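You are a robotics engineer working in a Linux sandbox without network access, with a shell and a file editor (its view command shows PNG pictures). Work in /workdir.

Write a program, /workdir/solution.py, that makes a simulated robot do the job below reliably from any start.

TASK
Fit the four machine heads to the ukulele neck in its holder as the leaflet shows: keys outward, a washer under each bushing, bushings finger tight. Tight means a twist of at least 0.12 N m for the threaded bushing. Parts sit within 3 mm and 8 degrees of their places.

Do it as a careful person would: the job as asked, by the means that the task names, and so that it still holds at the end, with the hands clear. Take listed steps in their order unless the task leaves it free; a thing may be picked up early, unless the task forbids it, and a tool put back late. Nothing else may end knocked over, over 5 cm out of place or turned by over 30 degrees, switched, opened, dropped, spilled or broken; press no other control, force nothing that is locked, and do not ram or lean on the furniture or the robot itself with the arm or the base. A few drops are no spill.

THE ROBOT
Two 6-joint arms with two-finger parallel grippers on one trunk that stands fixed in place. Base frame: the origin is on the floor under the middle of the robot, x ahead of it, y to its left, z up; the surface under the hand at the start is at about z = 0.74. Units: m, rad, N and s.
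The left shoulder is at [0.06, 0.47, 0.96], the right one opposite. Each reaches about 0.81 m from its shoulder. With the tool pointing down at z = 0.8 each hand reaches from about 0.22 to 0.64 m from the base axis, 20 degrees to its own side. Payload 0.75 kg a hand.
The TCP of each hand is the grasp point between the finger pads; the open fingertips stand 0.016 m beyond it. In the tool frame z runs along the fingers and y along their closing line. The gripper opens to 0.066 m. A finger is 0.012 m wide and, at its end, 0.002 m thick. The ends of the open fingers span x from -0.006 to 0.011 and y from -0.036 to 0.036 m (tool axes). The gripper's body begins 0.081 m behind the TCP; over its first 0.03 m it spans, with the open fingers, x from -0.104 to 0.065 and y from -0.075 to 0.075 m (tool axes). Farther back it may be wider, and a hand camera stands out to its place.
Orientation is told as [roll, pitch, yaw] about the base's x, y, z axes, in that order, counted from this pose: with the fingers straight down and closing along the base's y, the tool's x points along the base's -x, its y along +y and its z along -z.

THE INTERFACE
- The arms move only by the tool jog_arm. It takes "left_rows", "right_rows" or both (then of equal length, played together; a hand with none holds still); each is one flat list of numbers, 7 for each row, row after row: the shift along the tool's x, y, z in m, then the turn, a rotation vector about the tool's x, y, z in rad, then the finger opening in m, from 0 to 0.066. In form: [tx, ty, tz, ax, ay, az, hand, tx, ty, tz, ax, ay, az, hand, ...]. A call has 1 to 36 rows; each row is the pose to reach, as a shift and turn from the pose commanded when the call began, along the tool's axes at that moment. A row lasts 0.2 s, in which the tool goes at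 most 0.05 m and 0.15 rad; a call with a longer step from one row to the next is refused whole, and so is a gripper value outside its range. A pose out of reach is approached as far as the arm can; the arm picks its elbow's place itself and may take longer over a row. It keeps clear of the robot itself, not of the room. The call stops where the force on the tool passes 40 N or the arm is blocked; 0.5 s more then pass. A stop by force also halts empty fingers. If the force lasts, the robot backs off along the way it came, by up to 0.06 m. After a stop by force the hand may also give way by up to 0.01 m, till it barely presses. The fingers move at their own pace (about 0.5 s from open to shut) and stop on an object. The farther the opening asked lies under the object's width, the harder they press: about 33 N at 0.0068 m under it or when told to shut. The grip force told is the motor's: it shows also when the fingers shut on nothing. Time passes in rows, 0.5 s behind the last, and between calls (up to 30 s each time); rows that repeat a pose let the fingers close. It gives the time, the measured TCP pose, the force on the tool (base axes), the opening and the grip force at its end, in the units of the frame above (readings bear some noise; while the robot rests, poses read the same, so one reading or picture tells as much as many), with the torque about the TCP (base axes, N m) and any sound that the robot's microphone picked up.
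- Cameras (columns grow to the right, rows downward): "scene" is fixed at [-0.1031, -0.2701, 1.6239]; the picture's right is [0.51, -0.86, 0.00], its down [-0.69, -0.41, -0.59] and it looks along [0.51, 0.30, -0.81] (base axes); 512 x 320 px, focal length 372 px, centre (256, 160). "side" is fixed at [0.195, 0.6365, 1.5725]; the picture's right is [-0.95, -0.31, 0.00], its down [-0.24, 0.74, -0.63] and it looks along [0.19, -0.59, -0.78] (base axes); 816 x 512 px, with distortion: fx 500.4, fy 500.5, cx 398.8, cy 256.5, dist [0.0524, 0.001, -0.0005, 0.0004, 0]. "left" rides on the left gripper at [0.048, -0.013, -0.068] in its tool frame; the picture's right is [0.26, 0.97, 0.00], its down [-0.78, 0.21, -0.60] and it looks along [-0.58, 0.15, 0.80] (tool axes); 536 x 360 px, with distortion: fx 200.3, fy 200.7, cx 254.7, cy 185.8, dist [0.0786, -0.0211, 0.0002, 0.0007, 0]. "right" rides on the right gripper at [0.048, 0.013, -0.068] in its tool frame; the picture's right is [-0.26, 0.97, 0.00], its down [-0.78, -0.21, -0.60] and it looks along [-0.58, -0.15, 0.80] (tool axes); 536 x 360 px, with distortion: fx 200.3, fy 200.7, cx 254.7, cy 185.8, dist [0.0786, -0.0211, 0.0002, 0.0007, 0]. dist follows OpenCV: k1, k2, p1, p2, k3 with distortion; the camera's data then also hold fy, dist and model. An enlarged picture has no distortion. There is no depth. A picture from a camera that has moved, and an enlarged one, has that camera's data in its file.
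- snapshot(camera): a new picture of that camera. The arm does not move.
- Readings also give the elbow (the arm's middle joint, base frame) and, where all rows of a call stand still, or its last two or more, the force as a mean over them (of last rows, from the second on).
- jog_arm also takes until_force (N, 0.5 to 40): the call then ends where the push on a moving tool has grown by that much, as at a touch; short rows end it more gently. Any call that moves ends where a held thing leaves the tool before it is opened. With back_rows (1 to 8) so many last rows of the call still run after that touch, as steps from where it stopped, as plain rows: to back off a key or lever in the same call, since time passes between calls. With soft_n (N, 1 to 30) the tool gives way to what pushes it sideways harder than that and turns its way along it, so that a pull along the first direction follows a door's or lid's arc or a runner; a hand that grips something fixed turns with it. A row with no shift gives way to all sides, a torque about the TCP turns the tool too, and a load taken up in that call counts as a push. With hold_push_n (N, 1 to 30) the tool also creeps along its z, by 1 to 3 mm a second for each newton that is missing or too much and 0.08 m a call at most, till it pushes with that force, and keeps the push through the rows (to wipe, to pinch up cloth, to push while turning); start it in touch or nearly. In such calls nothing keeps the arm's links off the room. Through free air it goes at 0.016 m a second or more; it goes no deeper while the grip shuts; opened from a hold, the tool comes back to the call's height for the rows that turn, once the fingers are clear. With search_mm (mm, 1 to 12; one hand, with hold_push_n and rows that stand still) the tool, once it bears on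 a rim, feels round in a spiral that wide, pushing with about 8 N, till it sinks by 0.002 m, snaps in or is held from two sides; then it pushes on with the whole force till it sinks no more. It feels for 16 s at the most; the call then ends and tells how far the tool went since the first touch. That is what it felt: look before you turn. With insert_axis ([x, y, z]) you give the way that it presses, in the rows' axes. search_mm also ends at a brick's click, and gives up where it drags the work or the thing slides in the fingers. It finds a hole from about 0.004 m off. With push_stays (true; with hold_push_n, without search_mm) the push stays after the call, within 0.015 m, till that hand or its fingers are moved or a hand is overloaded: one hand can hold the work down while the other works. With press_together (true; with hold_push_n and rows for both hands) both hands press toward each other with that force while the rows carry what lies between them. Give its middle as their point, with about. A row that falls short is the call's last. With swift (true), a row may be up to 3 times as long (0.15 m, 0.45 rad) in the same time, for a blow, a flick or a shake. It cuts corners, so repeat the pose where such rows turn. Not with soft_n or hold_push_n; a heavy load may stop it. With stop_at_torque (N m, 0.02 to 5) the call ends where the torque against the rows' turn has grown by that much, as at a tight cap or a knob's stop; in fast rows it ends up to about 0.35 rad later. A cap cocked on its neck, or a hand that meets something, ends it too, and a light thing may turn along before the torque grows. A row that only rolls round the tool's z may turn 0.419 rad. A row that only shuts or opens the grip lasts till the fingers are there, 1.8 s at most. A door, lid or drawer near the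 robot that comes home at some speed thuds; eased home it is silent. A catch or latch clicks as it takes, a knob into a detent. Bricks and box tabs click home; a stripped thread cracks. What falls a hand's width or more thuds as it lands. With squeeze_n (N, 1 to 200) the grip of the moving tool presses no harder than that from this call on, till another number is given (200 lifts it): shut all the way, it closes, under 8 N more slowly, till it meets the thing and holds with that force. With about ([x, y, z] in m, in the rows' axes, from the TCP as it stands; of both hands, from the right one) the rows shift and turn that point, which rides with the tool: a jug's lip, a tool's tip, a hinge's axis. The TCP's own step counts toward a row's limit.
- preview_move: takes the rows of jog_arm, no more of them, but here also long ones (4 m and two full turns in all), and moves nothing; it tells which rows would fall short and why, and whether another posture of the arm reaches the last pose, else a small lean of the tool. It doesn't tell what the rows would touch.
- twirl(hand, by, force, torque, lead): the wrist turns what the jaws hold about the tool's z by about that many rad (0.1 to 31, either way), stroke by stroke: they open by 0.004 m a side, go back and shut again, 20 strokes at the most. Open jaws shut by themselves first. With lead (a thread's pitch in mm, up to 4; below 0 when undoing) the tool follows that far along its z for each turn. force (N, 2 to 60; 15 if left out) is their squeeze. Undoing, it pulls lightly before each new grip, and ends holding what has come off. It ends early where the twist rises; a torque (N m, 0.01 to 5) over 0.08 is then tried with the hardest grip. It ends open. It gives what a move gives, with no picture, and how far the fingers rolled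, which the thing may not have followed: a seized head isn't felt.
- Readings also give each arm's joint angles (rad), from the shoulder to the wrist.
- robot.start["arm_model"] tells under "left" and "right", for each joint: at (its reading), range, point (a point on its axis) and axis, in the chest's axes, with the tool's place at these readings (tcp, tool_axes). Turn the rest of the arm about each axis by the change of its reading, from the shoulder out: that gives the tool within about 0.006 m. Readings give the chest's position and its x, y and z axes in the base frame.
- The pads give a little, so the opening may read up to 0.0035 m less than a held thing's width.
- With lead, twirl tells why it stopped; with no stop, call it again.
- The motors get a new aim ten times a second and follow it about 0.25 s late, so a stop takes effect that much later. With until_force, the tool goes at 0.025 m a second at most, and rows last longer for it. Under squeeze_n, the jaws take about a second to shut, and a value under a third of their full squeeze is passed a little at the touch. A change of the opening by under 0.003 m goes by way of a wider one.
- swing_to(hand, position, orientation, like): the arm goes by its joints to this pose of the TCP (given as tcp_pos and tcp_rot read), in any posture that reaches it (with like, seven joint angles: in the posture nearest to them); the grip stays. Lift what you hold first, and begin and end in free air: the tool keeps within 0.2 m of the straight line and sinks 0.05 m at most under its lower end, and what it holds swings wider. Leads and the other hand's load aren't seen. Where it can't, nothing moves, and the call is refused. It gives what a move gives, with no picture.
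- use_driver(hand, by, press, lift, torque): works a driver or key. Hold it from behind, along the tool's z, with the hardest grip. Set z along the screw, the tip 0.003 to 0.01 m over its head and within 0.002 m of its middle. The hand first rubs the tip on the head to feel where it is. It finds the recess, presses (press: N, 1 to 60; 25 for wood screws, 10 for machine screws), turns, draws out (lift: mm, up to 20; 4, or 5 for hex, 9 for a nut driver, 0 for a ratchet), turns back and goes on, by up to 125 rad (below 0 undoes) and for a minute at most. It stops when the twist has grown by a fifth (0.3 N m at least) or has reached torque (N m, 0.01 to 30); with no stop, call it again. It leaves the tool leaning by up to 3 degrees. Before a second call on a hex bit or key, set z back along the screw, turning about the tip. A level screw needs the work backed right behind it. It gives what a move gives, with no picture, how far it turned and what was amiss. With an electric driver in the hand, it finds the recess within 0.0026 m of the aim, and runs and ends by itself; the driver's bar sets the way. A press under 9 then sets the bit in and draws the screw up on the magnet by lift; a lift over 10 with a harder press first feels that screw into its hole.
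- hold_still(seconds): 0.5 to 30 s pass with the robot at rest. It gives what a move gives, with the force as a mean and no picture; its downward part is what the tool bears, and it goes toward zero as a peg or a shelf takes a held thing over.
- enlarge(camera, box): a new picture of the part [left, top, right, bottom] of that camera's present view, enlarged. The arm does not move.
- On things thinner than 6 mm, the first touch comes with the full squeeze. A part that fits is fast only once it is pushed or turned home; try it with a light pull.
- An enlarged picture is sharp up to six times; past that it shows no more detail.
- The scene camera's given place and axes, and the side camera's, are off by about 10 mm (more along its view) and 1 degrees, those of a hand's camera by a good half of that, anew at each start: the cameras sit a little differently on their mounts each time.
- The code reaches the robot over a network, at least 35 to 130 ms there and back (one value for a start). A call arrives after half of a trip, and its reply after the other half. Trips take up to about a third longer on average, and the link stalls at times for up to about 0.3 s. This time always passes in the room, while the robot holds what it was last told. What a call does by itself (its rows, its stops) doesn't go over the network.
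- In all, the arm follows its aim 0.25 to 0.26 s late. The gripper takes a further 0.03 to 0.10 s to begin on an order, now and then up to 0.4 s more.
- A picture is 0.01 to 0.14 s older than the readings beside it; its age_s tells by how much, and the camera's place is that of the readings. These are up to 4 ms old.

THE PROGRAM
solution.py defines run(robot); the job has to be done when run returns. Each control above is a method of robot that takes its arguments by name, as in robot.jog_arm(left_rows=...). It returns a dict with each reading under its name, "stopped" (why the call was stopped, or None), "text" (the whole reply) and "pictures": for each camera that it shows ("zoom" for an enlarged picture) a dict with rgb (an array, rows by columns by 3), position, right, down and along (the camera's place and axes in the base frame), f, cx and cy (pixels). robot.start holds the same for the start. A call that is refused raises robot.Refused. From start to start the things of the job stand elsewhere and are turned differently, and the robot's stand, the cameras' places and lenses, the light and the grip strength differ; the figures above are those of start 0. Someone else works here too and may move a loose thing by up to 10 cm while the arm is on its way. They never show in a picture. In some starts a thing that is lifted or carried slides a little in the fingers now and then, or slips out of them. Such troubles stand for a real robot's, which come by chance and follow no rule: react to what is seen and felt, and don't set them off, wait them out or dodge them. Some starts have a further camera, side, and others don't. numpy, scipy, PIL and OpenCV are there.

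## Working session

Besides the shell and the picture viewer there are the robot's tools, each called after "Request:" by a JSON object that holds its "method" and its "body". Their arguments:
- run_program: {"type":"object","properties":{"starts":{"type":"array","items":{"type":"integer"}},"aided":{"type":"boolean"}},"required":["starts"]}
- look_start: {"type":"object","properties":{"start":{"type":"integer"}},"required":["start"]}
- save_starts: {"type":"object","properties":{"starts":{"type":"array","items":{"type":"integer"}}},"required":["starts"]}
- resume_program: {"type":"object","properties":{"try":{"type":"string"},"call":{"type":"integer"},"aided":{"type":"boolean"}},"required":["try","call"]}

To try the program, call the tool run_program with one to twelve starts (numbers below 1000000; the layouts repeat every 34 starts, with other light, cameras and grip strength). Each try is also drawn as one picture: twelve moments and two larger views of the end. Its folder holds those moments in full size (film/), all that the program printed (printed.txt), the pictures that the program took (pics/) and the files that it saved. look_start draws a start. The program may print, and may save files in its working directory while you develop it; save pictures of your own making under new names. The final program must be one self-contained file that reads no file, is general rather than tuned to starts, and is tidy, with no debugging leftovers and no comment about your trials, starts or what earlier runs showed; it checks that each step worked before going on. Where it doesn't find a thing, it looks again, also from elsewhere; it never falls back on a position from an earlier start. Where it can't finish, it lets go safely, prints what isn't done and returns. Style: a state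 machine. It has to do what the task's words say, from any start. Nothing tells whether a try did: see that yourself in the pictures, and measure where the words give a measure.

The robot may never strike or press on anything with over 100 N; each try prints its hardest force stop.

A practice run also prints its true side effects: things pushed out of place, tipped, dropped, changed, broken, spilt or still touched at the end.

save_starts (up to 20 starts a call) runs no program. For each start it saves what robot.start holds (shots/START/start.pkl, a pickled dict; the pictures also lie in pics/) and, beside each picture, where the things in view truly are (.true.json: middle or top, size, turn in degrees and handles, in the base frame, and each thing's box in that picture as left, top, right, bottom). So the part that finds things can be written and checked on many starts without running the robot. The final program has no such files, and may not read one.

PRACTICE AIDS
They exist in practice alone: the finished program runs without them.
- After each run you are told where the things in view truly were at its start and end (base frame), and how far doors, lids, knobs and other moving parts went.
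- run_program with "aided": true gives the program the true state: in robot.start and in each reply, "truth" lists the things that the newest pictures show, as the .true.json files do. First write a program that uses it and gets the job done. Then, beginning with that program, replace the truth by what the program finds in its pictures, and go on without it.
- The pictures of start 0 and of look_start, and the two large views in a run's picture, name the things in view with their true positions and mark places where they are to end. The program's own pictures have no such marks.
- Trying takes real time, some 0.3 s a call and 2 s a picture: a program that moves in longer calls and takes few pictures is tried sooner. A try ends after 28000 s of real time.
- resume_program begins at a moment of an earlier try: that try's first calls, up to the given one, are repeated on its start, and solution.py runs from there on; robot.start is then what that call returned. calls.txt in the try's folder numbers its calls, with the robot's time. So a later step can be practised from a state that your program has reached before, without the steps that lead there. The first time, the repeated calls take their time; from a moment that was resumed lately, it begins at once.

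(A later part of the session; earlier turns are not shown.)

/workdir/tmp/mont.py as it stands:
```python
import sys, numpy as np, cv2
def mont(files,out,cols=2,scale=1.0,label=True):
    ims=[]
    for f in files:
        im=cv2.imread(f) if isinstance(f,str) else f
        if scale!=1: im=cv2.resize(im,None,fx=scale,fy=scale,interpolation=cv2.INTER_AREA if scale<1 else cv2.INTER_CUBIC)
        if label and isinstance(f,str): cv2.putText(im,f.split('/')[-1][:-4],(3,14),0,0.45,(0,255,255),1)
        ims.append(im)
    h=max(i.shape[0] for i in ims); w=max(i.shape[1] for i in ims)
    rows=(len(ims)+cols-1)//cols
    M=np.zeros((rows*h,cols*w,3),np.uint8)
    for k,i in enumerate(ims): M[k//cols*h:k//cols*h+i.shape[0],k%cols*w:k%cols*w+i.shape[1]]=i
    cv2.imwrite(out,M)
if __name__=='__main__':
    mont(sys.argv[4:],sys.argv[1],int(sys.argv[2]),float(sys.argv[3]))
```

```bash
cd /workdir; sed -n 385,570p runs/038_start23/log.txt | cut -c1-220
```

```text
[407] base merit 0.66 len 0.35 [-0.82 -0.05 -0.24] mm [-0.32  0.3   0.41] deg
[408] post merit 0.76 len 0.037 [-0.02 -0.17  0.  ]
[409]   hover [ 0.53 -1.98 -0.4 ]
[410]   hover [-0.6  -0.28  0.23]
[411]   hover [-0.76 -0.01 -0.18]
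[412]   hover [-0.88  0.07 -0.08]
[413]   hover [-0.92  0.13  0.12]
[414]   hover [-0.82  0.24  0.25]
[415]   hover [-0.83  0.31  0.45]
[416]   hover [-0.08 -0.16  0.76]
[417] SUNK washer right 3 0 tilt 20 [-0.08 -0.16 23.26] [ 1.03 -0.68 14.01] in
[418]   hover [-0.1   0.62  0.48]
[419] inhand washer merit 0.65 0.0198 [-0.02  0.    0.01] mm [ 0.1  -0.03 -0.17] deg
[420] base merit 0.56 len 0.31 [-1.33  0.75  0.05] mm [-0.67  0.17  0.29] deg
[421] post merit 0.76 len 0.045 [-0.42 -0.83  0.  ]
[421]   hover [-0.6   0.74  0.13]
[422]   hover [-0.69 -0.   -0.5 ]
[423]   hover [-1.08  0.35 -0.5 ]
[424]   hover [-1.1   0.43 -0.4 ]
[425]   hover [-1.03  0.4  -0.29]
[426]   hover [ 0.53 -0.88 -0.07]
[427]   hover [ 0.51 -0.9   0.03]
[428]   hover [ 0.66 -0.11  1.85]
[429]   hover [-0.6   0.49  0.83]
[430]   hover [-0.36  0.42  1.24]
[431]   hover [-0.22 -0.41  1.12]
[431] release [-0.02 -0.19  6.48]
[434] base merit 0.64 len 0.45 [-0.68 -0.09 -0.13] mm [-0.33  0.24  0.43] deg
[435] post merit 0.67 len 0.048 [-0.07 -0.35  0.  ]
[435] fitted washer 3 merit 0.83 [0.48 0.17 0.12] lean 0.3 yaw -0.4
[435] STATE CHOOSE time 611.0 cpu 85
[435] PLAN washer right post 0 cost 2.0 from [ 317.46 -332.77  759.16] lean 0 tilt 20 to [531.15 -52.83 788.08] lean 0
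[435] STATE PICK time 611.0 cpu 85
[438] examine washer merit 0.94 len 160 lean 0 [ 317.46 -332.77  759.16] [ 2.49  0.2  -0.75] mm [-0.04 -0.06  1.2 ] deg 
[439]   hover [-1.37  0.75  1.86]
[440]   hover [-0.29  0.23 -1.39]
[441]   hover [0.14 0.07 3.31]
[442]   hover [ 0.82  0.37 -2.07]
[443]   hover [0.   0.17 3.22]
[444]   hover [ 0.3  -0.13 -1.7 ]
[445]   hover [0.23 0.01 1.49]
[446]   hover [-0.47 -0.18 -1.08]
[448] gap 0.001 [ 1.14 -1.18 -3.09] mm [0.13 0.53 0.12] deg
[449] SETBACK the fingers missed the washer
[449] STATE RECOVER time 638.3 cpu 86
[450] STATE INSPECT time 640.3 cpu 86
[455] base merit 0.70 len 0.22 [-0.7  -0.37 -0.04] mm [-0.16 -0.17 -0.06] deg
[456] post merit 0.91 len 0.048 [ 0.27 -0.34  0.01]
[456] fitted washer 0 merit 0.25 [-0.31 -0.56  1.18] lean 1.3 yaw -0.2
[457] base merit 0.68 len 0.30 [-0.23  0.22 -0.46] mm [-0.46 -0.13 -0.12] deg
[458] post merit 0.83 len 0.048 [-0.31 -0.08 -0.  ]
[458] fitted washer 1 merit 0.19 [1.09 0.61 2.28] lean 0.7 yaw -0.1
[459] base merit 0.64 len 0.50 [-0.65 -0.17 -0.11] mm [-0.7  -0.11 -0.09] deg
[460] post merit 0.80 len 0.048 [ 0.05 -0.57  0.01]
[460] fitted washer 2 merit 0.86 [-0.42  0.83  0.32] lean 0.4 yaw -0.5
[461] base merit 0.55 len 0.60 [-0.83 -0.64 -0.07] mm [-0.08  0.09  0.15] deg
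[462] post merit 0.87 len 0.048 [ 0.19 -0.1   0.01]
[462] fitted washer 3 merit 0.88 [0.43 0.2  0.11] lean 0.2 yaw -0.0
[462] STATE SURVEY time 653.1 cpu 87
[466] candidate washer board merit 0.69 lean 0
[467] examine washer board merit 0.87 len 1131 lean 0 [ 358.86 -205.93  749.35] [ 0.53  1.68 -1.21] mm [-0.56  0.06  0.11] deg 
[469] tile [ 0.61 -0.12  0.74] right 428 102 937
[471] tile [ 0.47 -0.22  0.74] right 406 106 835
[471] candidate bushing merit 0.77 lean 0
[472] examine bushing merit 0.78 len 167 lean 0 [ 520.59 -318.57  746.77] [ 0.2   0.1  -0.06] mm [ 0.04 -0.    0.65] deg [(0, 0.78), (0, 0.78)]
[472] candidate bushing merit 0.62 lean 0
[473] examine bushing merit 0.70 len 159 lean 0 [ 430.33 -133.89  746.84] [ 0.14 -0.26  0.16] mm [-0.   -0.03  2.33] deg [(0, 0.7), (0, 0.69)]
[475] tile [ 0.33 -0.28  0.74] right 410 85 729
[475] candidate washer merit 1.00 lean 0
[476] examine washer merit 0.80 len 163 lean 0 [ 330.13 -243.45  750.15] [0.08 0.05 0.21] mm [ 0.01 -0.04  0.06] deg 
[478] tile [ 0.23 -0.17  0.74] right 402 70 644
[478] candidate bushing merit 0.67 lean 0
[479] examine bushing merit 0.77 len 167 lean 0 [ 294.22 -102.39  746.79] [-0.29 -0.19 -0.  ] mm [0.01 0.01 3.69] deg [(0, 0.76), (0, 0.77)]
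[481] tile [0.29 0.04 0.74] right 410 110 574
[481] candidate bushing merit 0.66 lean 0
[482] examine bushing merit 0.83 len 145 lean 0 [265.89  24.56 746.85] [-0.1  -0.11  0.08] mm [0.03 0.04 0.49] deg [(0, 0.83), (0, 0.83)]
[485] tile [0.21 0.16 0.74] left 395 57 464
[487] tile [0.36 0.25 0.74] left 410 66 407
[489] tile [0.24 0.32 0.74] left 408 6 341
[491] tile [0.46 0.19 0.74] left 407 32 335
[494] tile [ 0.43 -0.01  0.74] right 400 31 303
[496] tile [0.47 0.1  0.74] right 442 12 272
[499] tile [0.65 0.14 0.74] left 408 87 260
[501] tile [0.6  0.28 0.74] left 405 29 173
[503] tile [0.74 0.31 0.74] left 388 8 144
[506] tile [0.66 0.02 0.74] right 432 10 136
[508] tile [ 0.73 -0.26  0.74] right 379 56 126
[510] tile [ 0.61 -0.33  0.74] right 414 35 70
[512] tile [ 0.48 -0.38  0.74] right 410 6 35
[514] tile [ 0.22 -0.35  0.74] right 420 16 29
[516] tile [ 0.36 -0.15  0.74] right 396 6 13
[518] tile [ 0.2  -0.01  0.74] right 418 4 7
[520] tile [ 0.75 -0.14  0.74] right 386 3 3
[522] tile [ 0.45 -0.12  0.74] right 431 100 1298
[524] tile [ 0.31 -0.08  0.74] right 438 91 1198
[526] tile [ 0.23 -0.2   0.74] right 446 59 1107
[528] tile [ 0.37 -0.35  0.74] right 423 88 1048
[530] tile [ 0.24 -0.4   0.74] right 439 39 960
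[532] tile [ 0.35 -0.24  0.74] right 433 1 921
[534] tile [ 0.53 -0.36  0.74] right 441 81 920
[536] tile [ 0.68 -0.36  0.74] right 400 93 839
[538] tile [ 0.63 -0.15  0.74] right 420 98 746
[540] tile [ 0.56 -0.22  0.74] right 413 8 648
[542] tile [ 0.76 -0.19  0.74] right 389 13 640
[544] tile [0.61 0.08 0.74] right 402 116 627
[547] tile [0.46 0.12 0.74] left 408 81 511
[549] tile [0.32 0.16 0.74] left 441 84 430
[551] tile [0.24 0.28 0.74] left 438 70 346
[555] tile [0.21 0.07 0.74] right 367 30 276
[557] tile [ 0.22 -0.05  0.74] right 433 7 246
[559] tile [0.38 0.04 0.74] right 396 8 239
[561] tile [0.51 0.01 0.74] right 388 11 231
[564] tile [0.59 0.31 0.74] left 409 91 220
[566] tile [0.45 0.35 0.74] left 440 54 129
[568] tile [0.34 0.37 0.74] left 440 21 75
[570] tile [0.22 0.42 0.74] left 440 4 54
[572] tile [0.73 0.35 0.74] left 388 41 50
[574] tile [0.73 0.14 0.74] left 388 7 9
[576] tile [0.63 0.21 0.74] left 398 2 2
[576] STOCK [('washer board', [361, -207, 748], 0, 0.87), ('bushing', [521, -318, 747], 0, 0.78), ('bushing', [431, -134, 747], 0, 0.7), ('washer', [330, -243, 750], 0, 0.8), ('bushing', [294, -103, 747], 0, 0.77), ('bus
[576] STATE CHOOSE time 865.6 cpu 107
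[576] PLAN washer right post None cost 13.4 from [ 330.21 -243.4   750.36] lean 0 tilt 5 to [ 340.46 -137.49  757.18] lean 0
[576] STATE PICK time 865.6 cpu 107
[580] examine washer merit 0.77 len 160 lean 0 [ 330.21 -243.4   750.36] [ 0.08 -0.27  0.14] mm [ 0.02 -0.01 -0.44] deg 
[581]   hover [-2.36 -1.72  0.91]
[582]   hover [-0.05 -0.06 -0.76]
[584] gap 0.0195 [-0.28 -0.54  0.91] mm [ 0.04  0.02 -0.26] deg
[586] inhand washer merit 0.82 0.0195 [ 0.09  0.06 -0.75] mm [ 0.13  0.04 -0.03] deg
[586] STATE CHOOSE time 883.9 cpu 107
[586] PLAN washer right post None cost 5.7 held to [ 340.46 -137.49  757.18] lean 0
[586] STATE PLACE time 883.9 cpu 108
[589] inhand washer merit 0.76 0.0195 [-0.02 -0.05  0.06] mm [-0.22  0.02 -0.06] deg
[590] board merit 0.53 [-1.45  4.81  0.11] mm [ 0.76 -0.2   1.5 ] deg
[591]   hover [-0.04  0.99  4.27]
[592]   hover [0.71 1.24 1.05]
[593]   hover [ 1.57 -0.11  0.73]
[594]   hover [ 1.04 -0.44  0.72]
[595]   hover [ 1.01 -0.48  0.82]
[596] down [-0.58  0.55  0.09] mm [-0.33  0.38 -0.25] deg
[598] STATE CHOOSE time 899.4 cpu 108
[598] PLAN washer right post 0 cost 2.0 from [ 343.33 -136.87  757.5 ] lean 0 tilt 20 to [531.15 -52.83 788.08] lean 0
[598] STATE PICK time 899.4 cpu 108
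[601] examine washer merit 0.87 len 162 lean 0 [ 343.33 -136.87  757.5 ] [-0.5   0.81  0.32] mm [ 0.03 -0.03 -0.37] deg 
[602]   hover [-0.35 -0.47  0.3 ]
[603] gap 0.0198 [-0.3  -0.91  0.11] mm [ 0.19  0.11 -0.08] deg
[605] inhand washer merit 0.80 0.0198 [ 0.21 -0.03  0.48] mm [-0.75 -1.1   1.71] deg
[605] STATE CHOOSE time 908.6 cpu 108
[605] PLAN washer right post 0 cost 1.5 held to [531.15 -52.83 788.08] lean 0
[605] STATE PLACE time 908.6 cpu 108
[608] inhand washer merit 0.89 0.0198 [-0.08 -0.06 -0.09] mm [-1.02  0.69  0.55] deg
[609] base merit 0.40 len 0.19 [-0.55 -0.28  2.63] mm [-0.34  0.08  0.09] deg
[610] post merit 0.73 len 0.042 [-0.02 -0.17 -0.  ]
[611]   hover [ 0.4  -0.97 -0.71]
[612]   hover [ 0.88 -0.51 -0.86]
[613]   hover [ 0.96 -0.54 -1.47]
[614]   hover [ 0.79  0.   -0.66]
[615]   hover [ 0.42  0.26 -0.96]
[616]   hover [ 0.21  0.13 -1.37]
[617] SUNK washer right 0 0 tilt 20 [ 0.21  0.13 21.13] [-0.57  0.27 13.16] in
[618]   hover [ 0.9  -1.51 -0.55]
[619]   hover [-0.33 -0.46 -1.27]
[620] inhand washer merit 0.66 0.0198 [ 0.02 -0.   -0.  ] mm [ 0.08 -0.12  0.03] deg
[621] base merit 0.49 len 0.11 [-0.5   0.09  1.37] mm [ 0.1   0.07 -0.01] deg
[622] post merit 0.52 len 0.043 [-1.64 -1.2  -0.03]
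[622]   hover [ 0.88  0.45 -0.16]
[623]   hover [0.95 0.53 0.05]
[624]   hover [0.86 0.55 0.05]
[625]   hover [0.42 0.3  0.02]
[626]   hover [0.3  0.38 0.12]
[627]   hover [0.3  0.38 0.12]
[628]   hover [0.3  0.38 0.12]
[629]   hover [-0.81  0.21  0.37]
[630]   hover [-0.92  0.19  0.47]
[631]   hover [-0.84  0.15  0.57]
[632]   hover [-0.47  0.28  2.77]
[633]   hover [-0.12 -0.46  1.05]
[633] release [ 0.08 -0.28  7.05]
[636] base merit 0.42 len 0.15 [ 0.55  0.51 -0.59] mm [-0.09  0.1  -0.09] deg
[637] post merit 0.77 len 0.048 [-0.24  0.55  0.01]
[637] fitted washer 0 merit 0.92 [-1.32 -0.78  0.56] lean 0.8 yaw -0.4
[637] STATE CHOOSE time 937.7 cpu 109
[637] SETBACK no washer was found
[637] STATE RECOVER time 937.7 cpu 109
[638] STATE INSPECT time 939.7 cpu 109
[642] base merit 0.71 len 0.18 [-0.22 -0.1  -0.47] mm [ 0.06 -0.17 -0.06] deg
[643] post merit 0.88 len 0.048 [ 0.2  -0.4   0.01]
```

```bash
cd /workdir; cat src/p6_parts.py; cat src/p2b_things.py
```

```text
# ---------------------------------------------------------------------------------------------
# Parts, and the choice of grasps that gets them to their places
# ---------------------------------------------------------------------------------------------


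def grasp(point, yaw, tilt, depth, roll=0.0):
    """The tool pose that has a point between the pads' middles, that far behind their ends."""
    R = attitude(yaw, tilt) @ turn(X * roll)
    return pose(np.array(point) * MM - R @ np.array([3.5, 0, 16 - depth]) * MM, R)


def grasps(holds, yaws, tilts, rolls=(0,)):
    """Tool poses in a part's frame, with their costs. A hold is a point, a depth and a cost; a yaw has a cost too."""
    choices = list(itertools.product(holds, yaws.items(), tilts, rolls))
    return (np.array([grasp(point, yaw * DEG, tilt * DEG, depth, roll * DEG)
                      for (point, depth, _), (yaw, _), tilt, roll in choices]),
            np.array([hold[2] + yaw[1] for hold, yaw, _, _ in choices], float))


def resting(shape, down):
    """The pose of a shape that lies on the origin with that direction of its own downward."""
    R = swing(unit(down), -Z) if down[2] < 0.99 else turn(X * np.pi)
    return pose(-Z * (shape.corners @ R[2]).min(), R)


class Kind:
    """A sort of loose thing and how it is recognised.

    downs are its directions that may face the table, period is the turn after which it looks the same,
    grain is the fineness of the search for it and least the merit that a fit of it must have.
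    outline is the part of its shape that is sought first, and mix_ups are the poses easily taken for its own.
    """

    def __init__(self, name, count, shape, downs, period, grain, least, outline=None, mix_ups=(np.eye(4),)):
        self.name, self.count, self.shape, self.outline, self.mix_ups = name, count, shape, outline or shape, mix_ups
        self.period, self.grain, self.least, self.small = period * DEG, grain * MM, least, shape.size < 0.05
        self.rests = [resting(shape, down) for down in downs]
        step = min((4 if self.small else 2.4) * self.grain / shape.size, 15 * DEG)
        self.lies = [spun(rest, np.arange(0, self.period if abs(rest[2, 2]) > 0.99 else 2 * np.pi, step))
                     for rest in self.rests]

    def fit(self, view, guess):
        """The fit of a thing that lies about there."""
        pixel = norm(carry(guess, self.shape.middle) - view.camera[:3, 3]) / view.f
        reaches = np.maximum(np.array([3, 2.5, 2, 1.5, 1, 0.7, 0.7]) * self.grain, 2 * pixel) / MM
        spread = [3 * self.grain] * 2 + [0.5 * MM, 0.004, 0.004, 0.15]
        fits = [Fit([view], self.shape, guess @ mix_up, spread, reaches) for mix_up in self.mix_ups]
        for fit in fits:
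            fit.kind, fit.evidence = self, (fit.merit - 0.25) * fit.length
        return max(fits, key=lambda fit: fit.evidence)

    def like(self, M, other):
        """Of the poses that look the same as M, the one most like another."""
        angle = heading(M[:3, :3].T @ other[:3, 0])
        return M @ level((0, 0, 0), angle - wrap(angle, self.period))


class Fitting(Kind):
    """A sort of part: also how it is gripped, and its heights in the holder when seated and when it enters.

    ways are the arguments of grasps(), and keen are those that differ for a part that is hard to get at.
    flats are the headings of the faces that the fingers turn toward themselves as they shut.
    """

    def __init__(self, *looks, width, seat, entry, keen, flats=(), **ways):
        super().__init__(*looks)
        self.width, self.opening, self.narrow = width * MM, min((width + 15) * MM, WIDE), (width + 9) * MM
        self.seat, self.entry = seat * MM, (entry - seat) * MM
        self.flats = [turn(Z * angle * DEG) @ X for angle in flats]
        self.grasps, self.costs = grasps(**ways)
        self.keen_ways = {**ways, **keen}

    def spans(self, gap):
        """Whether fingers that far apart can be holding such a part."""
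        return -3.5 * MM < gap - self.width < 2.5 * MM

    def keen_grasps(self):
        return grasps(**self.keen_ways)


def any_yaw(step):
    return dict.fromkeys(range(0, 360, step), 0)


BOARDS = Kind("washer board", 1, BOARD, [-Z], 360, 2.5, 0.45, Shape(BOARD.solids[:1], step=3), spun(np.eye(4), (0, np.pi)))
HEADS = Fitting("machine head", 4, HEAD, [-Z, Y, -Y, -X, (0.668, 0, 0.744)], 360, 1.0, 0.36,
                width=9.9, seat=PLATE, entry=NEST,
                holds=[((0, 0, 36), 8, 0)], yaws=any_yaw(10), tilts=range(-70, 71, 10),
                keen=dict(holds=[((0, 0, 36), 8, 0), ((0, 0, 40), 4, 1.5)], yaws=any_yaw(5), tilts=range(-70, 71, 2)))
NECKS = Fitting("neck", 1, NECK, [-Z], 360, 2.5, 0.6, Shape(NECK.solids[::2], step=2.5),
                [pose(X * shift * MM) for shift in range(-30, 31, 10)],
                width=48, seat=PLATE + BODY, entry=PLATE + POST, flats=(90, 270),
                holds=[((-157, 0, 15), 9, 0), ((-142, 0, 15), 9, 0.7), ((-172, 0, 15), 9, 0.7)],
                yaws={0: 0, 180: 0}, tilts=range(-30, 31, 5), keen=dict(rolls=np.arange(-11, 12, 2)))
WASHERS = Fitting("washer", 4, WASHER, [-Z], 10, 0.7, 0.6,
                  width=21, seat=PLATE + BODY + HEADSTOCK, entry=PLATE + POST,
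                  holds=[((0, 0, 0.8), 2.5, 0), ((0, 0, 0.8), 0.3, 3)], yaws=any_yaw(10), tilts=range(-45, 46, 5),
                  keen=dict(yaws=any_yaw(5), tilts=range(-50, 51, 2)))
BUSHINGS = Fitting("bushing", 4, BUSHING, [-Z, Z, Y, (0, 0.931, -0.366)], 60, 0.7, 0.42,
                   width=17, seat=PLATE + BODY + HEADSTOCK + WASHER_TOP - BARREL, entry=PLATE + POST,
                   flats=range(30, 360, 60), holds=[((0, 0, 10.2), 4, 0), ((0, 0, 6), 4, 1.5)],
                   yaws={yaw: yaw % 60 / 20 for yaw in range(0, 360, 30)}, tilts=range(-180, 180, 5),
                   keen=dict(holds=[((0, 0, 10.2), 4, 0), ((0, 0, 6), 4, 1.5), ((0, 0, 12), 3, 0.5), ((0, 0, 12.5), 1, 2)],
                             yaws=any_yaw(5), tilts=range(-180, 180, 2)))
FITTINGS = HEADS, NECKS, WASHERS, BUSHINGS


class Part:
    """A thing with its pose; once it is fitted, post is the number of its post.

    merit tells how well it was seen at the last close look, and sight from which direction.
    """

    def __init__(self, kind, M):
        self.kind, self.pose, self.post, self.tight = kind, M, None, False
        self.merit, self.sight = 0.0, Z

    @property
    def body(self):
        return self.kind.shape.solids, self.pose

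    @property
    def middle(self):
        return carry(self.pose, self.kind.shape.middle)


def effort(arm, tools, gaps, terrain, slack=0.0):
    """How awkward each of these tool poses is; infinite where it can't be taken. Slack cuts into the margins."""
    cost = np.full(tools.shape[:-2], np.inf)
    upright = (tools[..., 2, 2] < -np.cos(56 * DEG + 20 * slack)) & (abs(tools[..., 2, 1]) < np.sin(12 * DEG))
    keys = np.round(tools[upright].reshape(-1, 16) @ np.sqrt(np.arange(16.0) + np.pi), 12)
    _, first, same = np.unique(keys, return_index=True, return_inverse=True)
    tools, costs = tools[upright][first], np.full(len(first), np.inf)
    fit = arm.reaches(tools, 3 * MM - slack) & arm.reaches(shifted(tools, Z * 0.04), 3 * MM - slack)
    room = np.zeros(len(tools))
    for gap in gaps:
        room[fit] = np.minimum(room[fit], terrain.hand_room(tools[fit], gap, terrain.fine))
        fit &= room >= -slack / 2
    tools = tools[fit]
    costs[fit] = ((np.arccos(-tools[:, 2, 2].clip(-1, 1)) / (30 * DEG)) ** 2 + 10 * abs(tools[:, 2, 1])
                  + np.maximum(0.04 - arm.spare(shifted(tools, Z * 0.02)), 0) / 0.03
                  + sum(~arm.reaches(tools, margin * MM) for margin in (2, 0, -2, -4)) - room[fit] / MM
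                  + 0.3 * (1 + (tools[:, :3, 0] * unit(arm.wrist(tools))).sum(1))
                  + 1.5 * (terrain.hand_room(tools, max(gaps), terrain.medium) < 0))
    cost[upright] = costs[same]
    return cost


Move = collections.namedtuple("Move", "cost part arm grip opening goal post", defaults=(None, None))


class Planner:
    """Finds the cheapest next move of a kind of part, on its way to a post.

    Where no grasp suits both ends, the part goes by way of stops, where it is put down and gripped anew.
    """

    def __init__(self, arms, kind, whim=0, slack=0.0):
        self.arms, self.kind, self.grasps, self.slack = arms, kind, kind.grasps, slack
        self.costs = kind.costs + whim * np.random.default_rng(whim).random((2, len(kind.costs))) / 2
        self.holding = next((arm for arm in arms if arm.part), None)

    def efforts(self, poses, terrain):
        """The effort at each of a part's poses, for each arm and each grasp; the last is the one that is held."""
        poses, gaps = np.array(poses)[:, None], (self.kind.opening, self.kind.width)
        efforts = np.full((len(poses), 2, len(self.grasps) + 1), np.inf)
        for k, arm in enumerate(self.arms):
            efforts[:, k, :-1] = effort(arm, poses @ self.grasps, gaps, terrain, self.slack) + self.costs[k]
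            if arm is self.holding:
                efforts[:, k, -1:] = effort(arm, poses @ inverse(arm.held), gaps, terrain, 6 * MM + self.slack / 2)
        return efforts

    def start(self, part, terrain):
        if not self.holding:
            return self.efforts([part.pose], terrain)[0]
        efforts = np.full((2, len(self.grasps) + 1), np.inf)
        efforts[self.arms.index(self.holding), -1] = 0
        return efforts

    def best(self, starts, goals, post, onward):
        """The best move of one of the parts to one of the goals, from where the rest of the way costs onward."""
        moves = []
        for part, start in starts.items():
            total = start + onward
            goal, arm, grip = np.unravel_index(total.argmin(), total.shape)
            grip = self.grasps[grip % len(self.grasps)]
            moves.append(Move(total.min(), part, self.arms[arm], grip, self.kind.opening, goals[goal], post))
        return min(moves, key=lambda move: move.cost)

    def detour(self, starts, stops, between, final):
        """The best move to a stop, given the efforts there and at the final goals."""
        onward = final.min(0)
        for _ in range(4):
            by_stop = between + 4 + (between + onward).min((1, 2), keepdims=True)
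            onward = np.minimum(onward, by_stop.min(0))
        return self.best(starts, stops, None, by_stop)
# Each thing's origin lies on its underside; the holder's and the neck's amid the four posts.
POSTS = np.array([(27, 23), (27, -23), (-27, 23), (-27, -23)], float)
RIDGES = np.array([(x, -25) for x in (-67.5, -22.5, 22.5, 67.5)])
PLATE, NEST, BODY, POST, HEADSTOCK, WASHER_TOP, BARREL, HEX = 18.0, 24.0, 16.0, 50.0, 14.0, 1.6, 7.0, 13.5
UPPER = ("upper",)


def holder_shape():
    pockets = [prism(oblong(15.36, 12.38, post), PLATE, NEST) for post in POSTS]
    return Shape([prism(oblong(52, 40.5), PLATE, NEST, pockets), prism(box(-70.3, 74.5, -79.5, 79.5), 0, PLATE, rims=UPPER)],
                 [drawn(at(ring(11.8, post * [1, 60.25 / 23]), PLATE)) for post in POSTS]
                 + [drawn(at([(-72, y), (-130, y)], PLATE), False) for y in (-45, 45)], step=2.5)


def tail_shape():
    cheeks = [prism(box(-375, -335, *edges), PLATE, 44, rims=UPPER) for edges in ((-39.5, -32), (32, 39.5))]
    return Shape([prism(box(-385, -70.3, -45, 45), 0, PLATE, rims=UPPER),
                  prism(box(-375, -335, -32, 32), PLATE, PLATE + BODY, rims=UPPER), *cheeks], step=3)


def head_shape():
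    """The key points along x."""
    stem = [at(ring(2.1, (0, 10.3), 12), x)[:, [2, 0, 1]] for x in (11.7, 26.6)]
    key = mirrored([(26.6, 3.7), (36.1, 11.5), (43.3, 9.8), (45.3, 6.4)])
    return Shape([prism(oblong(11.7, 14.7, radius=4.4), 0, BODY), prism(ring(5.7), BODY, 23.5, rims=UPPER),
                  prism(ring(4.95), 23.5, 40, rims=()), prism(ring(4.95), 46.5, 48, rims=()),
                  prism(ring(4.95), 48, POST, top=ring(3.8), rims=UPPER), Solid(*stem, rims=()),
                  prism(key, 8.7, 12.8)], step=1.2)


def neck_shape():
    outline = mirrored([(-71, 23), (-63.8, 25.8), (-49.7, 38.7), (0, 37.8), (46, 40.3), (55.2, 39), (68.1, 6)])
    frets = -78 - 520 * (1 - 2 ** (-np.arange(1, 15) / 12))
    return Shape([prism(outline, 0, HEADSTOCK, [prism(ring(7.05, post), 0, HEADSTOCK) for post in POSTS], UPPER),
                  prism(mirrored([(-377.5, 26.4), (-78, 22)]), 0, 24.9, rims=UPPER),
                  prism(box(-78, -74, -22, 22), 21, 27.6, rims=UPPER)],
                 [drawn(at([(x + side, -21), (x + side, 21)], 25.6), False) for x in frets for side in (-0.9, 0.9)],
                 step=2.5)


def board_shape():
    return Shape([prism(oblong(90, 55), 0, 10, rims=UPPER)]
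                 + [prism(oblong(3.75, 20, ridge), 10, 18, rims=UPPER) for ridge in RIDGES]
                 + [prism(ring(4, (x, 28), 16), 10, 18, rims=UPPER) for x, _ in RIDGES], step=3)


def bushing_shape():
    """The hexagon's corners lie on x, so its flats face y."""
    return Shape([prism(ring(9.82, corners=6), BARREL, HEX, [prism(ring(5.2), BARREL, HEX, rims=UPPER)]),
                  prism(ring(5.75), 0, BARREL, [prism(ring(5.2), 0, BARREL, rims=("lower",))])], step=0.8)


def leaflet_shape():
    """The lower half of the leaning card with its print, from the middle of its foot; it leans along y."""
    lines = [[(-211, 140), (-211, 0), (211, 0), (211, 140)], [(-202, 139.5), (202, 139.5)],
             *([(x, 7), (x, 139.5)] for x in (-101, 51)),
             [(152, 52), (57, 52), (57, 79), (152, 79), (152, 89), (196, 89), (196, 40), (152, 40)]]
    return Shape([], [drawn(at(line, 0) @ turn(X * 60 * DEG).T, False) for line in lines], step=6)


HOLDER, TAIL, HEAD, NECK = holder_shape(), tail_shape(), head_shape(), neck_shape()
BOARD, BUSHING, LEAFLET = board_shape(), bushing_shape(), leaflet_shape()
LEAFLET_STEPS = [prism(box(-215, 215, y - 3, 195), 0, (y + 8) * np.tan(60 * DEG)) for y in range(0, 150, 8)]
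HOLES = Shape([], [drawn(at(ring(7.05, post), HEADSTOCK)) for post in POSTS], step=1.2)
POST_TOP = Shape([prism(ring(4.95), 32, 40, rims=()), *HEAD.solids[3:5]], step=0.6)
WASHER = Shape([prism(ring(10.5, corners=40), 0, WASHER_TOP, [prism(ring(6.47, corners=40), 0, WASHER_TOP)])])


def hand_solids(gap):
    """Each finger's tip and root, in the tool frame."""
    solids = []
    for side in (-1, 1):
        def section(x0, x1, y0, y1, z):
            return at(box(x0, x1, *sorted(side * (gap / MM / 2 + np.array([y0, y1])))), z)
        knuckle = section(-12.2, 14.7, 2.9, 15.6, -15)
        solids += [Solid(knuckle, section(-1.4, 8.5, 0, 1.7, 16)), Solid(section(-37, 30, 3, 42, -75), knuckle)]
    return solids


# The point between the pads' ends that hovering steers, in the tool frame.
PAD = np.array([3.5, 0, 12]) * MM
# The gripper's rail, its two cameras and the wrist, in the tool frame.
PALM = [prism(box(-27, 22, -75, 75), -103, -75), prism(box(25, 67, -25, 25), -100, -64),
        prism(box(-112, -30, -30, 30), -142, -93), prism(oblong(40, 40), -250, -103)]
# The platform that carries the arms, in the base frame.
PLATFORM = [prism(box(-200, 178, -800, 800), 0, 840)]
```

```bash
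cd /workdir; cat src/p4_arm.py
```

```text
# ---------------------------------------------------------------------------------------------
# Arms
# ---------------------------------------------------------------------------------------------

JOINTS = [0, 1, 3, 4, 5, 6]
SHOULDER = np.eye(6)[1]
DOWN = np.diag([-1.0, 1.0, -1.0])
WIDE = 0.066
# The length of the upper arm and of the forearm, and the least slope that the shoulder allows the former.
LINK, LOWEST = 0.303, 0.21
# How far friction makes each joint trail its command.
TRAIL = np.array([1.8, 14.0, 6.0, 2.5, 3.0, 3.0]) * 1e-3


class Setback(Exception):
    """A step did not work out; the job goes on from what it then finds."""


def attitude(yaw, tilt=0.0):
    """The tool's axes with the closing line level and the fingers tilted away from the camera."""
    return turn(Z * yaw) @ turn(-Y * tilt) @ DOWN


class Chain:
    """The kinematics of one arm: its joints' axes and its tool's pose at the readings zero."""

    def __init__(self, zero, points, axes, tool):
        self.zero, self.points, self.axes, self.tool = zero, points, axes, tool
        self.skew = np.cross(np.eye(3), axes[:, None])
        self.shoulder, self.hand = points[1], norm(tool[:3, 3] - points[4])

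    def forward(self, q):
        """The tool's pose, and its Jacobian in base axes."""
        angle = (q - self.zero)[:, None, None]
        links = np.tile(np.eye(4), (6, 1, 1))
        links[:, :3, :3] += np.sin(angle) * self.skew + (1 - np.cos(angle)) * self.skew @ self.skew
        links[:, :3, 3] = self.points - np.einsum("nij,nj->ni", links[:, :3, :3], self.points)
        for i in range(1, 6):
            links[i] = links[i - 1] @ links[i]
        M = links[5] @ self.tool
        axes = np.einsum("nij,nj->ni", links[:, :3, :3], self.axes)
        points = np.einsum("nij,nj->ni", links[:, :3, :3], self.points) + links[:, :3, 3]
        return M, np.hstack([np.cross(axes, M[:3, 3] - points), axes]).T

    def error(self, q, goal):
        M, J = self.forward(q)
        return np.r_[goal[:3, 3] - M[:3, 3], turn_vector(goal[:3, :3] @ M[:3, :3].T)], J

    def solve(self, goal, q):
        for _ in range(20):
            error, J = self.error(q, goal)
            step = np.linalg.solve(J.T @ J + 1e-6 * np.eye(6), J.T @ error)
            q = q + step * min(1.0, 0.3 / (abs(step).max() + 1e-9))
            q[2] = max(q[2], 0.3)
            if abs(step).max() < 1e-4:
                break
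        return q


class Model:
    """Where an arm's tool and camera truly are at given readings.

    The errors are six joint offsets, four sags under gravity, the camera's mount and each joint's seat.
    """

    SPREAD = np.r_[np.array([1, 1, 1, 3, 3, 3]) * DEG, [1 * DEG] * 4, [6 * MM] * 3, [0.6 * DEG] * 3,
                   [0.5 * MM] * 3, [0.5 * DEG] * 3, ([0.5 * MM] * 3 + [0.15 * DEG] * 3) * 5]

    def __init__(self, chain, mount, errors):
        self.offsets, self.sags, self.eye = errors[:6], np.r_[0, errors[6:10], 0], mount @ nudge(errors[10:16])
        M, points, axes = np.eye(4), [], []
        for point, axis, seat in zip(chain.points, chain.axes, errors[16:].reshape(6, 6)):
            M = M @ pose(point) @ nudge(seat) @ pose(-point)
            points.append(carry(M, point))
            axes.append(M[:3, :3] @ axis)
        self.chain = Chain(chain.zero, np.array(points), np.array(axes), M @ chain.tool)

    def bend(self, q):
        """What the links' true angles have beyond the readings q."""
        return self.offsets + self.sags * self.chain.forward(q)[1][2]

    def forward(self, q):
        return self.chain.forward(q + self.bend(q))

    def solve(self, goal, near):
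        bend = self.bend(near)
        links = self.chain.solve(goal, near + bend)
        return links - self.bend(links - bend)


class Arm:
    """One arm, driven in true poses: it makes up for its model's errors and its joints' friction."""

    def __init__(self, robot, side):
        start = robot.start
        self.robot, self.side, self.sign = robot, side, 1 if side == "left" else -1
        chest, told = pose(start["chest position"], np.array(start["chest axes"]).T), start["arm_model"][side]
        zero, points, axes = (np.array(told[name])[JOINTS] for name in ("at", "point", "axis"))
        self.chain = Chain(zero, carry(chest, points), unit(axes) @ chest[:3, :3].T,
                           chest @ squared(told["tcp"], told["tool_axes"]))
        self.read(start)
        self.command, self.lead, self.opening = self.q.copy(), np.zeros(6), min(self.gap, WIDE)
        self.part = self.held = self.picked_at = self.other = None
        self.lens = start["pictures"][side]
        self.mount = inverse(self.chain.forward(self.q)[0]) @ camera_pose(self.lens)
        self.model = Model(self.chain, self.mount, 0 * Model.SPREAD)

    def read(self, reply):
        """Takes in the joint readings, sharpened by the finer reading of the tool's place."""
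        roll, pitch, yaw = reply[self.side + "_tcp_rot"]
        R = turn(Z * yaw) @ turn(Y * pitch) @ turn(X * roll) @ DOWN
        self.q = np.array(reply[self.side + "_joint angles"])[JOINTS]
        self.gap = reply[self.side + "_finger_gap"]
        error, J = self.chain.error(self.q, pose(reply[self.side + "_tcp_pos"], R))
        weighted = J.T * np.array([100, 100, 100, 1, 1, 1])
        self.q = self.q + np.linalg.solve(weighted @ J + 0.2 * np.eye(6), weighted @ error)

    @property
    def tool(self):
        return self.model.forward(self.q)[0]

    @property
    def load(self):
        """The pose of the part that the hand holds."""
        return self.tool @ self.held

    @property
    def holds(self):
        """Whether the fingers are as far apart as the part in the hand is wide."""
        return self.part is not None and self.part.kind.spans(self.gap)

    @property
    def eye(self):
        """The camera's pose in the tool frame."""
        return self.model.eye

    def wrist(self, tool):
        """The wrist's middle, from the shoulder."""
        return tool[..., :3, 3] - self.chain.hand * tool[..., :3, 2] - self.chain.shoulder

    def twist(self, tool):
        """The tool's yaw about its own axis, counted from the arm's bearing."""
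        upright = swing(tool[:3, 2], -Z) @ tool[:3, :3]
        return wrap(heading(-upright[:, 0]) - heading(self.wrist(tool)))

    def spare(self, tools):
        """How much farther out the wrist can go before the elbow is nearly straight or the shoulder is at its end."""
        wrist = self.wrist(tools)
        out = np.maximum(norm(wrist[..., :2]) - LINK * np.cos(LOWEST), 0)
        down = np.maximum(LINK * np.sin(LOWEST) - wrist[..., 2], 0)
        return np.minimum(2 * LINK - 6 * MM - norm(wrist), LINK - np.hypot(out, down))

    def reaches(self, tools, margin=0.0):
        """Which of these tool poses the arm takes well away from its limits."""
        wrist = self.wrist(tools)
        span = norm(wrist)
        out = unit(wrist * [1, 1, 0])
        slope = np.arcsin(wrist[..., 2] / span) - np.arccos(np.minimum(span / (2 * LINK), 1))
        forearm = out * np.cos(slope)[..., None] + Z * np.sin(slope)[..., None]
        across = np.cross(Z, out)
        under = np.cross(across, forearm)
        fingers = tools[..., :3, 2]
        bent = (fingers * under).sum(-1)
        rolled = np.arctan2((fingers * across).sum(-1), bent)
        pitch_axis = unit(np.cross(forearm, fingers))
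        return ((self.spare(tools) > 6 * MM + margin) & (norm(wrist[..., :2]) > 0.17) & (span > 0.2)
                & (bent > 0.27 + 20 * margin) & (abs(rolled) < 1.1) & ((fingers * forearm).sum(-1) > -0.45)
                & ((tools[..., :3, 1] * pitch_axis).sum(-1) > np.cos(2.8 - 20 * margin)))

    def call(self, control, **options):
        try:
            reply = getattr(self.robot, control)(**options)
        except self.robot.Refused as refusal:
            raise Setback(str(refusal)) from refusal
        # An arm at rest creeps, so both are read.
        self.read(reply)
        self.other.read(reply)
        return reply

    def drive(self, joints, openings=None, learn=1.0, **options):
        """Runs through a list of joint readings.

        learn is the share of the final miss that later moves make up for; in touch it must be 0.
        """
        if openings is None:
            openings = [self.opening] * len(joints)
        before, aims = self.command - self.lead, []
        for q in joints:
            moves = abs(q - before) > 2e-4
            self.lead = np.where(moves, np.sign(q - before) * TRAIL, self.lead)
            before = np.where(moves, q, before)
            aims.append(before + self.lead)
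        self.send(aims, openings, **options)
        self.command = self.command + learn * (self.q + self.lead - self.command)

    def send(self, aims, openings, **options):
        """Sends a list of joint commands as they are, but for splitting long steps and long lists."""
        pending = list(zip(aims, openings))
        while pending:
            origin = self.chain.forward(self.command)[0]
            last, before, rows, held = self.command, origin, [], self.holds
            while pending and len(rows) < 36 and norm(six(inverse(origin) @ before)[3:]) < 2.6:
                aim, opening = pending[0]
                M = self.chain.forward(aim)[0]
                step = six(inverse(before) @ M)
                if norm(step[:3]) > 0.048 or norm(step[3:]) > 0.142:
                    pending.insert(0, ((last + aim) / 2, opening))
                    continue
                rows.append([*six(inverse(origin) @ M), opening])
                last, before = pending.pop(0)[0], M
            reply = self.call("jog_arm", **{self.side + "_rows": np.ravel(rows).tolist()}, **options)
            self.command, self.opening = last, rows[-1][6]
            short = re.findall(r"short by ([\d.]+) m", reply["text"])
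            if reply["stopped"] or max(map(float, short), default=0) > 3 * MM:
                self.command, self.lead = self.q.copy(), np.zeros(6)
                raise Setback(reply["stopped"] or f"the {self.side} arm fell short")
            if held and not self.holds:
                raise Setback(f"the {self.part.kind.name} has left the fingers")

    def line(self, a, b, pace):
        """Poses from a to b, with the wrist in reach and the last joint away from its ends."""
        twists = self.twist(a), self.twist(b)
        spin = twists[1] + heading(self.wrist(b)) - twists[0] - heading(self.wrist(a))
        swung = norm(b[:3, 2] - a[:3, 2])
        steps = int(np.ceil(max(norm(b[:3, 3] - a[:3, 3]) / pace, np.hypot(spin, swung) / 0.115, 1)))
        upright = swing(a[:3, 2], -Z) @ a[:3, :3]
        for t in np.arange(1, steps) / steps:
            R = swing(-Z, unit(a[:3, 2] * (1 - t) + b[:3, 2] * t)) @ turn(Z * spin * t) @ upright
            yield self.within_reach(pose(a[:3, 3] * (1 - t) + b[:3, 3] * t, R))
        yield b

    def within_reach(self, tool):
        return shifted(tool, unit(self.wrist(tool) * [1, 1, 0]) * min(0.0, 1.1 * self.spare(tool)))

    def path(self, goals, pace):
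        joints, here = [self.q], self.tool
        for goal in goals:
            for M in self.line(here, goal, pace):
                joints.append(self.model.solve(M, joints[-1]))
                if norm(six(inverse(M) @ self.model.forward(joints[-1])[0])) > 0.01:
                    raise Setback(f"the way is out of the {self.side} arm's reach")
            here = goal
        return joints[1:]

    def move(self, *goals, pace=0.04, opening=None, **options):
        joints = self.path(goals, pace)
        joints.append(joints[-1])
        self.drive(joints, [self.opening if opening is None else opening] * len(joints), **options)

    def levers(self, point):
        """The Jacobian of a point of the tool frame."""
        tool, J = self.model.forward(self.q)
        J[:3] += np.cross(J[3:].T, tool[:3, :3] @ point).T
        return J

    def wrist_step(self, J, shift):
        """The joint changes by which the wrist, which has the least friction, makes a level shift."""
        return np.r_[0, 0, 0, np.linalg.solve(J[[0, 1, 5], 3:], np.r_[shift[:2], 0])]

    def sink(self, point, depth):
        """Lowers a point of the tool frame; what it meets, it presses lightly.

        The first millimetres follow the arc of the shoulder alone, which no friction can bend.
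        """
        J, joints = self.levers(point), [1, 3, 4, 5]
        arc, plumb = -SHOULDER / J[2, 1], np.zeros(6)
        plumb[joints] = np.linalg.solve(J[[0, 1, 2, 5]][:, joints], [0, 0, -1, 0])
        depths = [*np.linspace(0, depth, int(depth / (2.5 * MM)) + 2)[1:], depth, depth]
        self.drive([self.command - self.lead + arc * min(d, 6 * MM) + plumb * max(d - 6 * MM, 0) for d in depths], learn=0)

    def hover(self, target, point, within, above=0.0, height=1.5 * MM, tries=14):
        """Corrects the hand at rest until a point of the tool frame is so far above a target on the shoulder's arc."""
        made_up = np.zeros(3)
        for attempt in range(tries):
            J = self.levers(point)
            arc = J[:3, 1] / J[2, 1]
            miss = target + arc * above - carry(self.tool, point)
            aside = miss - arc * miss[2]
            log('  hover', (aside + Z * miss[2]) * -1000)  #dev
            if norm(aside) < within * (1 + attempt / tries) and abs(miss[2]) < height:
                break
            made_up += miss
            if norm(made_up) > 0.02 + norm(miss):
                raise Setback(f"something holds the {self.side} hand back")
            if norm(aside) > 3 * MM:
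                self.move(shifted(self.tool, miss))
                continue
            step, aims = self.wrist_step(J, aside * (0.8 if norm(aside) > 1.5 * MM else 0.5)), []
            if abs(miss[2]) > 0.8 * height:
                step += SHOULDER * 0.8 * (miss[2] - J[2] @ step) / J[2, 1]
                aims = [self.command - self.lead + step + SHOULDER * np.sign(step[1]) * TRAIL] * 3
            aims.append(self.command - self.lead + step)
            self.lead = np.zeros(6)
            self.send(aims, [self.opening] * len(aims))

    def grip(self, opening, **options):
        """Sets the fingers and waits for them."""
        self.send([self.command] * 2, [opening] * 2, **options)

    def lift(self, by, pace=0.01):
        self.move(self.within_reach(shifted(self.tool, Z * by)), pace=pace)

    def pixel(self, points):
        """Where points of the base frame lie in the camera's plain picture."""
        P = carry(inverse(self.tool @ self.eye), points)
        ray = P[..., :2] / np.maximum(P[..., 2:], 0.01)
        stretch = 1 + self.lens.get("dist", [0])[0] * np.minimum((ray ** 2).sum(-1, keepdims=True), 1)
        return self.lens["f"] * ray * stretch + [self.lens["cx"], self.lens["cy"]]

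    def look(self, points=None):
        """A picture, enlarged round these points if there are any."""
        size = np.array(self.lens["rgb"].shape[1::-1], float)
        low, high = np.zeros(2), size
        if points is not None:
            pixels = np.clip(self.pixel(points), 0, size)
            half = size / 2 * np.clip((np.ptp(pixels, axis=0) / size).max(), 1 / 6, 1)
            middle = np.clip((pixels.min(0) + pixels.max(0)) / 2, half, size - half)
            low, high = middle - half, middle + half
        reply = self.robot.enlarge(camera=self.side, box=[int(round(v)) for v in (*low, *high)])
        fingers = hand_solids(self.gap + 2.5 * MM * (self.part is not None))
        return View(reply["pictures"]["zoom"], self.tool @ self.eye, [(fingers, self.tool)])
```

```bash
cd /workdir; R=runs/038_start23; grep -n -i "washer" $R/log.txt | sed -n 1,14p | cut -c1-330; ls $R | grep -E "v(43[6-9]|44|46[3-9]|47|52[6-9]|53[0-2])_"; python3 tmp/mont.py tmp/m.png 3 0.6 $R/v438_examine.jpg $R/v467_examine.jpg $R/v475_tile.jpg $R/v476_examine.jpg $R/v528_tile.jpg $R/v514_tile.jpg
```

```text
22:[40] candidate washer board merit 0.61 lean 0
23:[41] examine washer board merit 0.75 len 1241 lean 1 [ 340.61 -263.47  749.32] [-0.19  1.05 -0.22] mm [ 0.23 -0.01  0.06] deg 
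32:[52] candidate washer merit 1.00 lean 0
33:[53] examine washer merit 0.81 len 163 lean 0 [ 314.49 -196.84  758.66] [-0.23  0.48  0.37] mm [0.02 0.03 0.01] deg 
34:[53] candidate washer merit 0.96 lean 0
35:[54] examine washer merit 0.92 len 162 lean 0 [ 315.77 -241.2   759.44] [ 0.03  0.07 -0.37] mm [ 0.03  0.02 -1.03] deg 
72:[94] candidate washer merit 0.89 lean 0
73:[95] examine washer merit 0.78 len 163 lean 0 [ 317.15 -286.97  758.83] [-0.95 -0.99 -0.08] mm [0.01 0.02 0.21] deg 
74:[95] candidate washer merit 0.89 lean 0
75:[96] examine washer merit 0.83 len 163 lean 0 [ 318.34 -331.6   759.3 ] [-0.88 -1.17 -0.14] mm [ 0.    0.02 -0.26] deg 
87:[106] STOCK [('washer board', [342, -263, 749], 1, 0.75), ('neck', [362, 174, 755], 1, 0.87), ('machine head', [522, -189, 765], 0, 0.64), ('bushing', [429, -135, 747], 0, 0.86), ('washer', [314, -196, 759], 0, 0.81), ('washer', [316, -241, 759], 0, 0.92), ('bushing', [266, 24, 747], 0, 0.75), ('bushing', [294, -102, 747], 0,
325:[347] PLAN washer right post 2 cost 3.6 from [ 315.79 -241.13  759.06] lean 0 tilt 30 to [530.65   1.17 788.08] lean 0
327:[351] examine washer merit 0.92 len 163 lean 0 [ 315.79 -241.13  759.06] [ 0.35 -1.03 -0.48] mm [0.02 0.02 1.04] deg 
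331:[356] inhand washer merit 0.81 0.0195 [ 0.04 -0.2   0.07] mm [-4.5  -0.04  4.76] deg
v438_examine.jpg
v467_examine.jpg
v469_tile.jpg
v526_tile.jpg
v528_tile.jpg
v530_tile.jpg
v532_tile.jpg
```

```bash
cd /workdir; R=runs/038_start23; python3 tmp/mont.py tmp/m.png 3 0.9 $R/v438_examine.jpg $R/v467_examine.jpg $R/v469_tile.jpg $R/v528_tile.jpg $R/v530_tile.jpg $R/v532_tile.jpg; ls $R/*.jpg | grep -E "v4[0-9][0-9]_" | tr '\n' ' '; tail -30 $R/printed.txt | cut -c1-600
```

```text
runs/038_start23/v403_inhand.jpg runs/038_start23/v406_inhand.jpg runs/038_start23/v407_base.jpg runs/038_start23/v408_post.jpg runs/038_start23/v419_inhand.jpg runs/038_start23/v420_base.jpg runs/038_start23/v421_post.jpg runs/038_start23/v434_base.jpg runs/038_start23/v435_fitted.jpg runs/038_start23/v435_post.jpg runs/038_start23/v438_examine.jpg runs/038_start23/v455_base.jpg runs/038_start23/v456_fitted.jpg runs/038_start23/v456_post.jpg runs/038_start23/v457_base.jpg runs/038_start23/v458_fitted.jpg runs/038_start23/v458_post.jpg runs/038_start23/v459_base.jpg runs/038_start23/v460_fitted.jpg runs/038_start23/v460_post.jpg runs/038_start23/v461_base.jpg runs/038_start23/v462_fitted.jpg runs/038_start23/v462_post.jpg runs/038_start23/v467_examine.jpg runs/038_start23/v469_tile.jpg runs/038_start23/v471_tile.jpg runs/038_start23/v472_examine.jpg runs/038_start23/v473_examine.jpg runs/038_start23/v475_tile.jpg runs/038_start23/v476_examine.jpg runs/038_start23/v478_tile.jpg runs/038_start23/v479_examine.jpg runs/038_start23/v481_tile.jpg runs/038_start23/v482_examine.jpg runs/038_start23/v485_tile.jpg runs/038_start23/v487_tile.jpg runs/038_start23/v489_tile.jpg runs/038_start23/v491_tile.jpg runs/038_start23/v494_tile.jpg runs/038_start23/v496_tile.jpg runs/038_start23/v499_tile.jpg Pick: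 the fingers missed the washer.
Choose: no washer was found.
Choose: no washer was found.
Choose: no washer was found.
Choose: no washer was found.
Choose: no washer was found.
Choose: no washer was found.
Choose: no washer was found.
Choose: no washer was found.
Choose: no washer was found.
Choose: no washer was found.
Choose: no washer was found.
Choose: no washer was found.
Choose: no washer was found.
Not done - washer: 1 not fitted; bushing: 4 not fitted.
```

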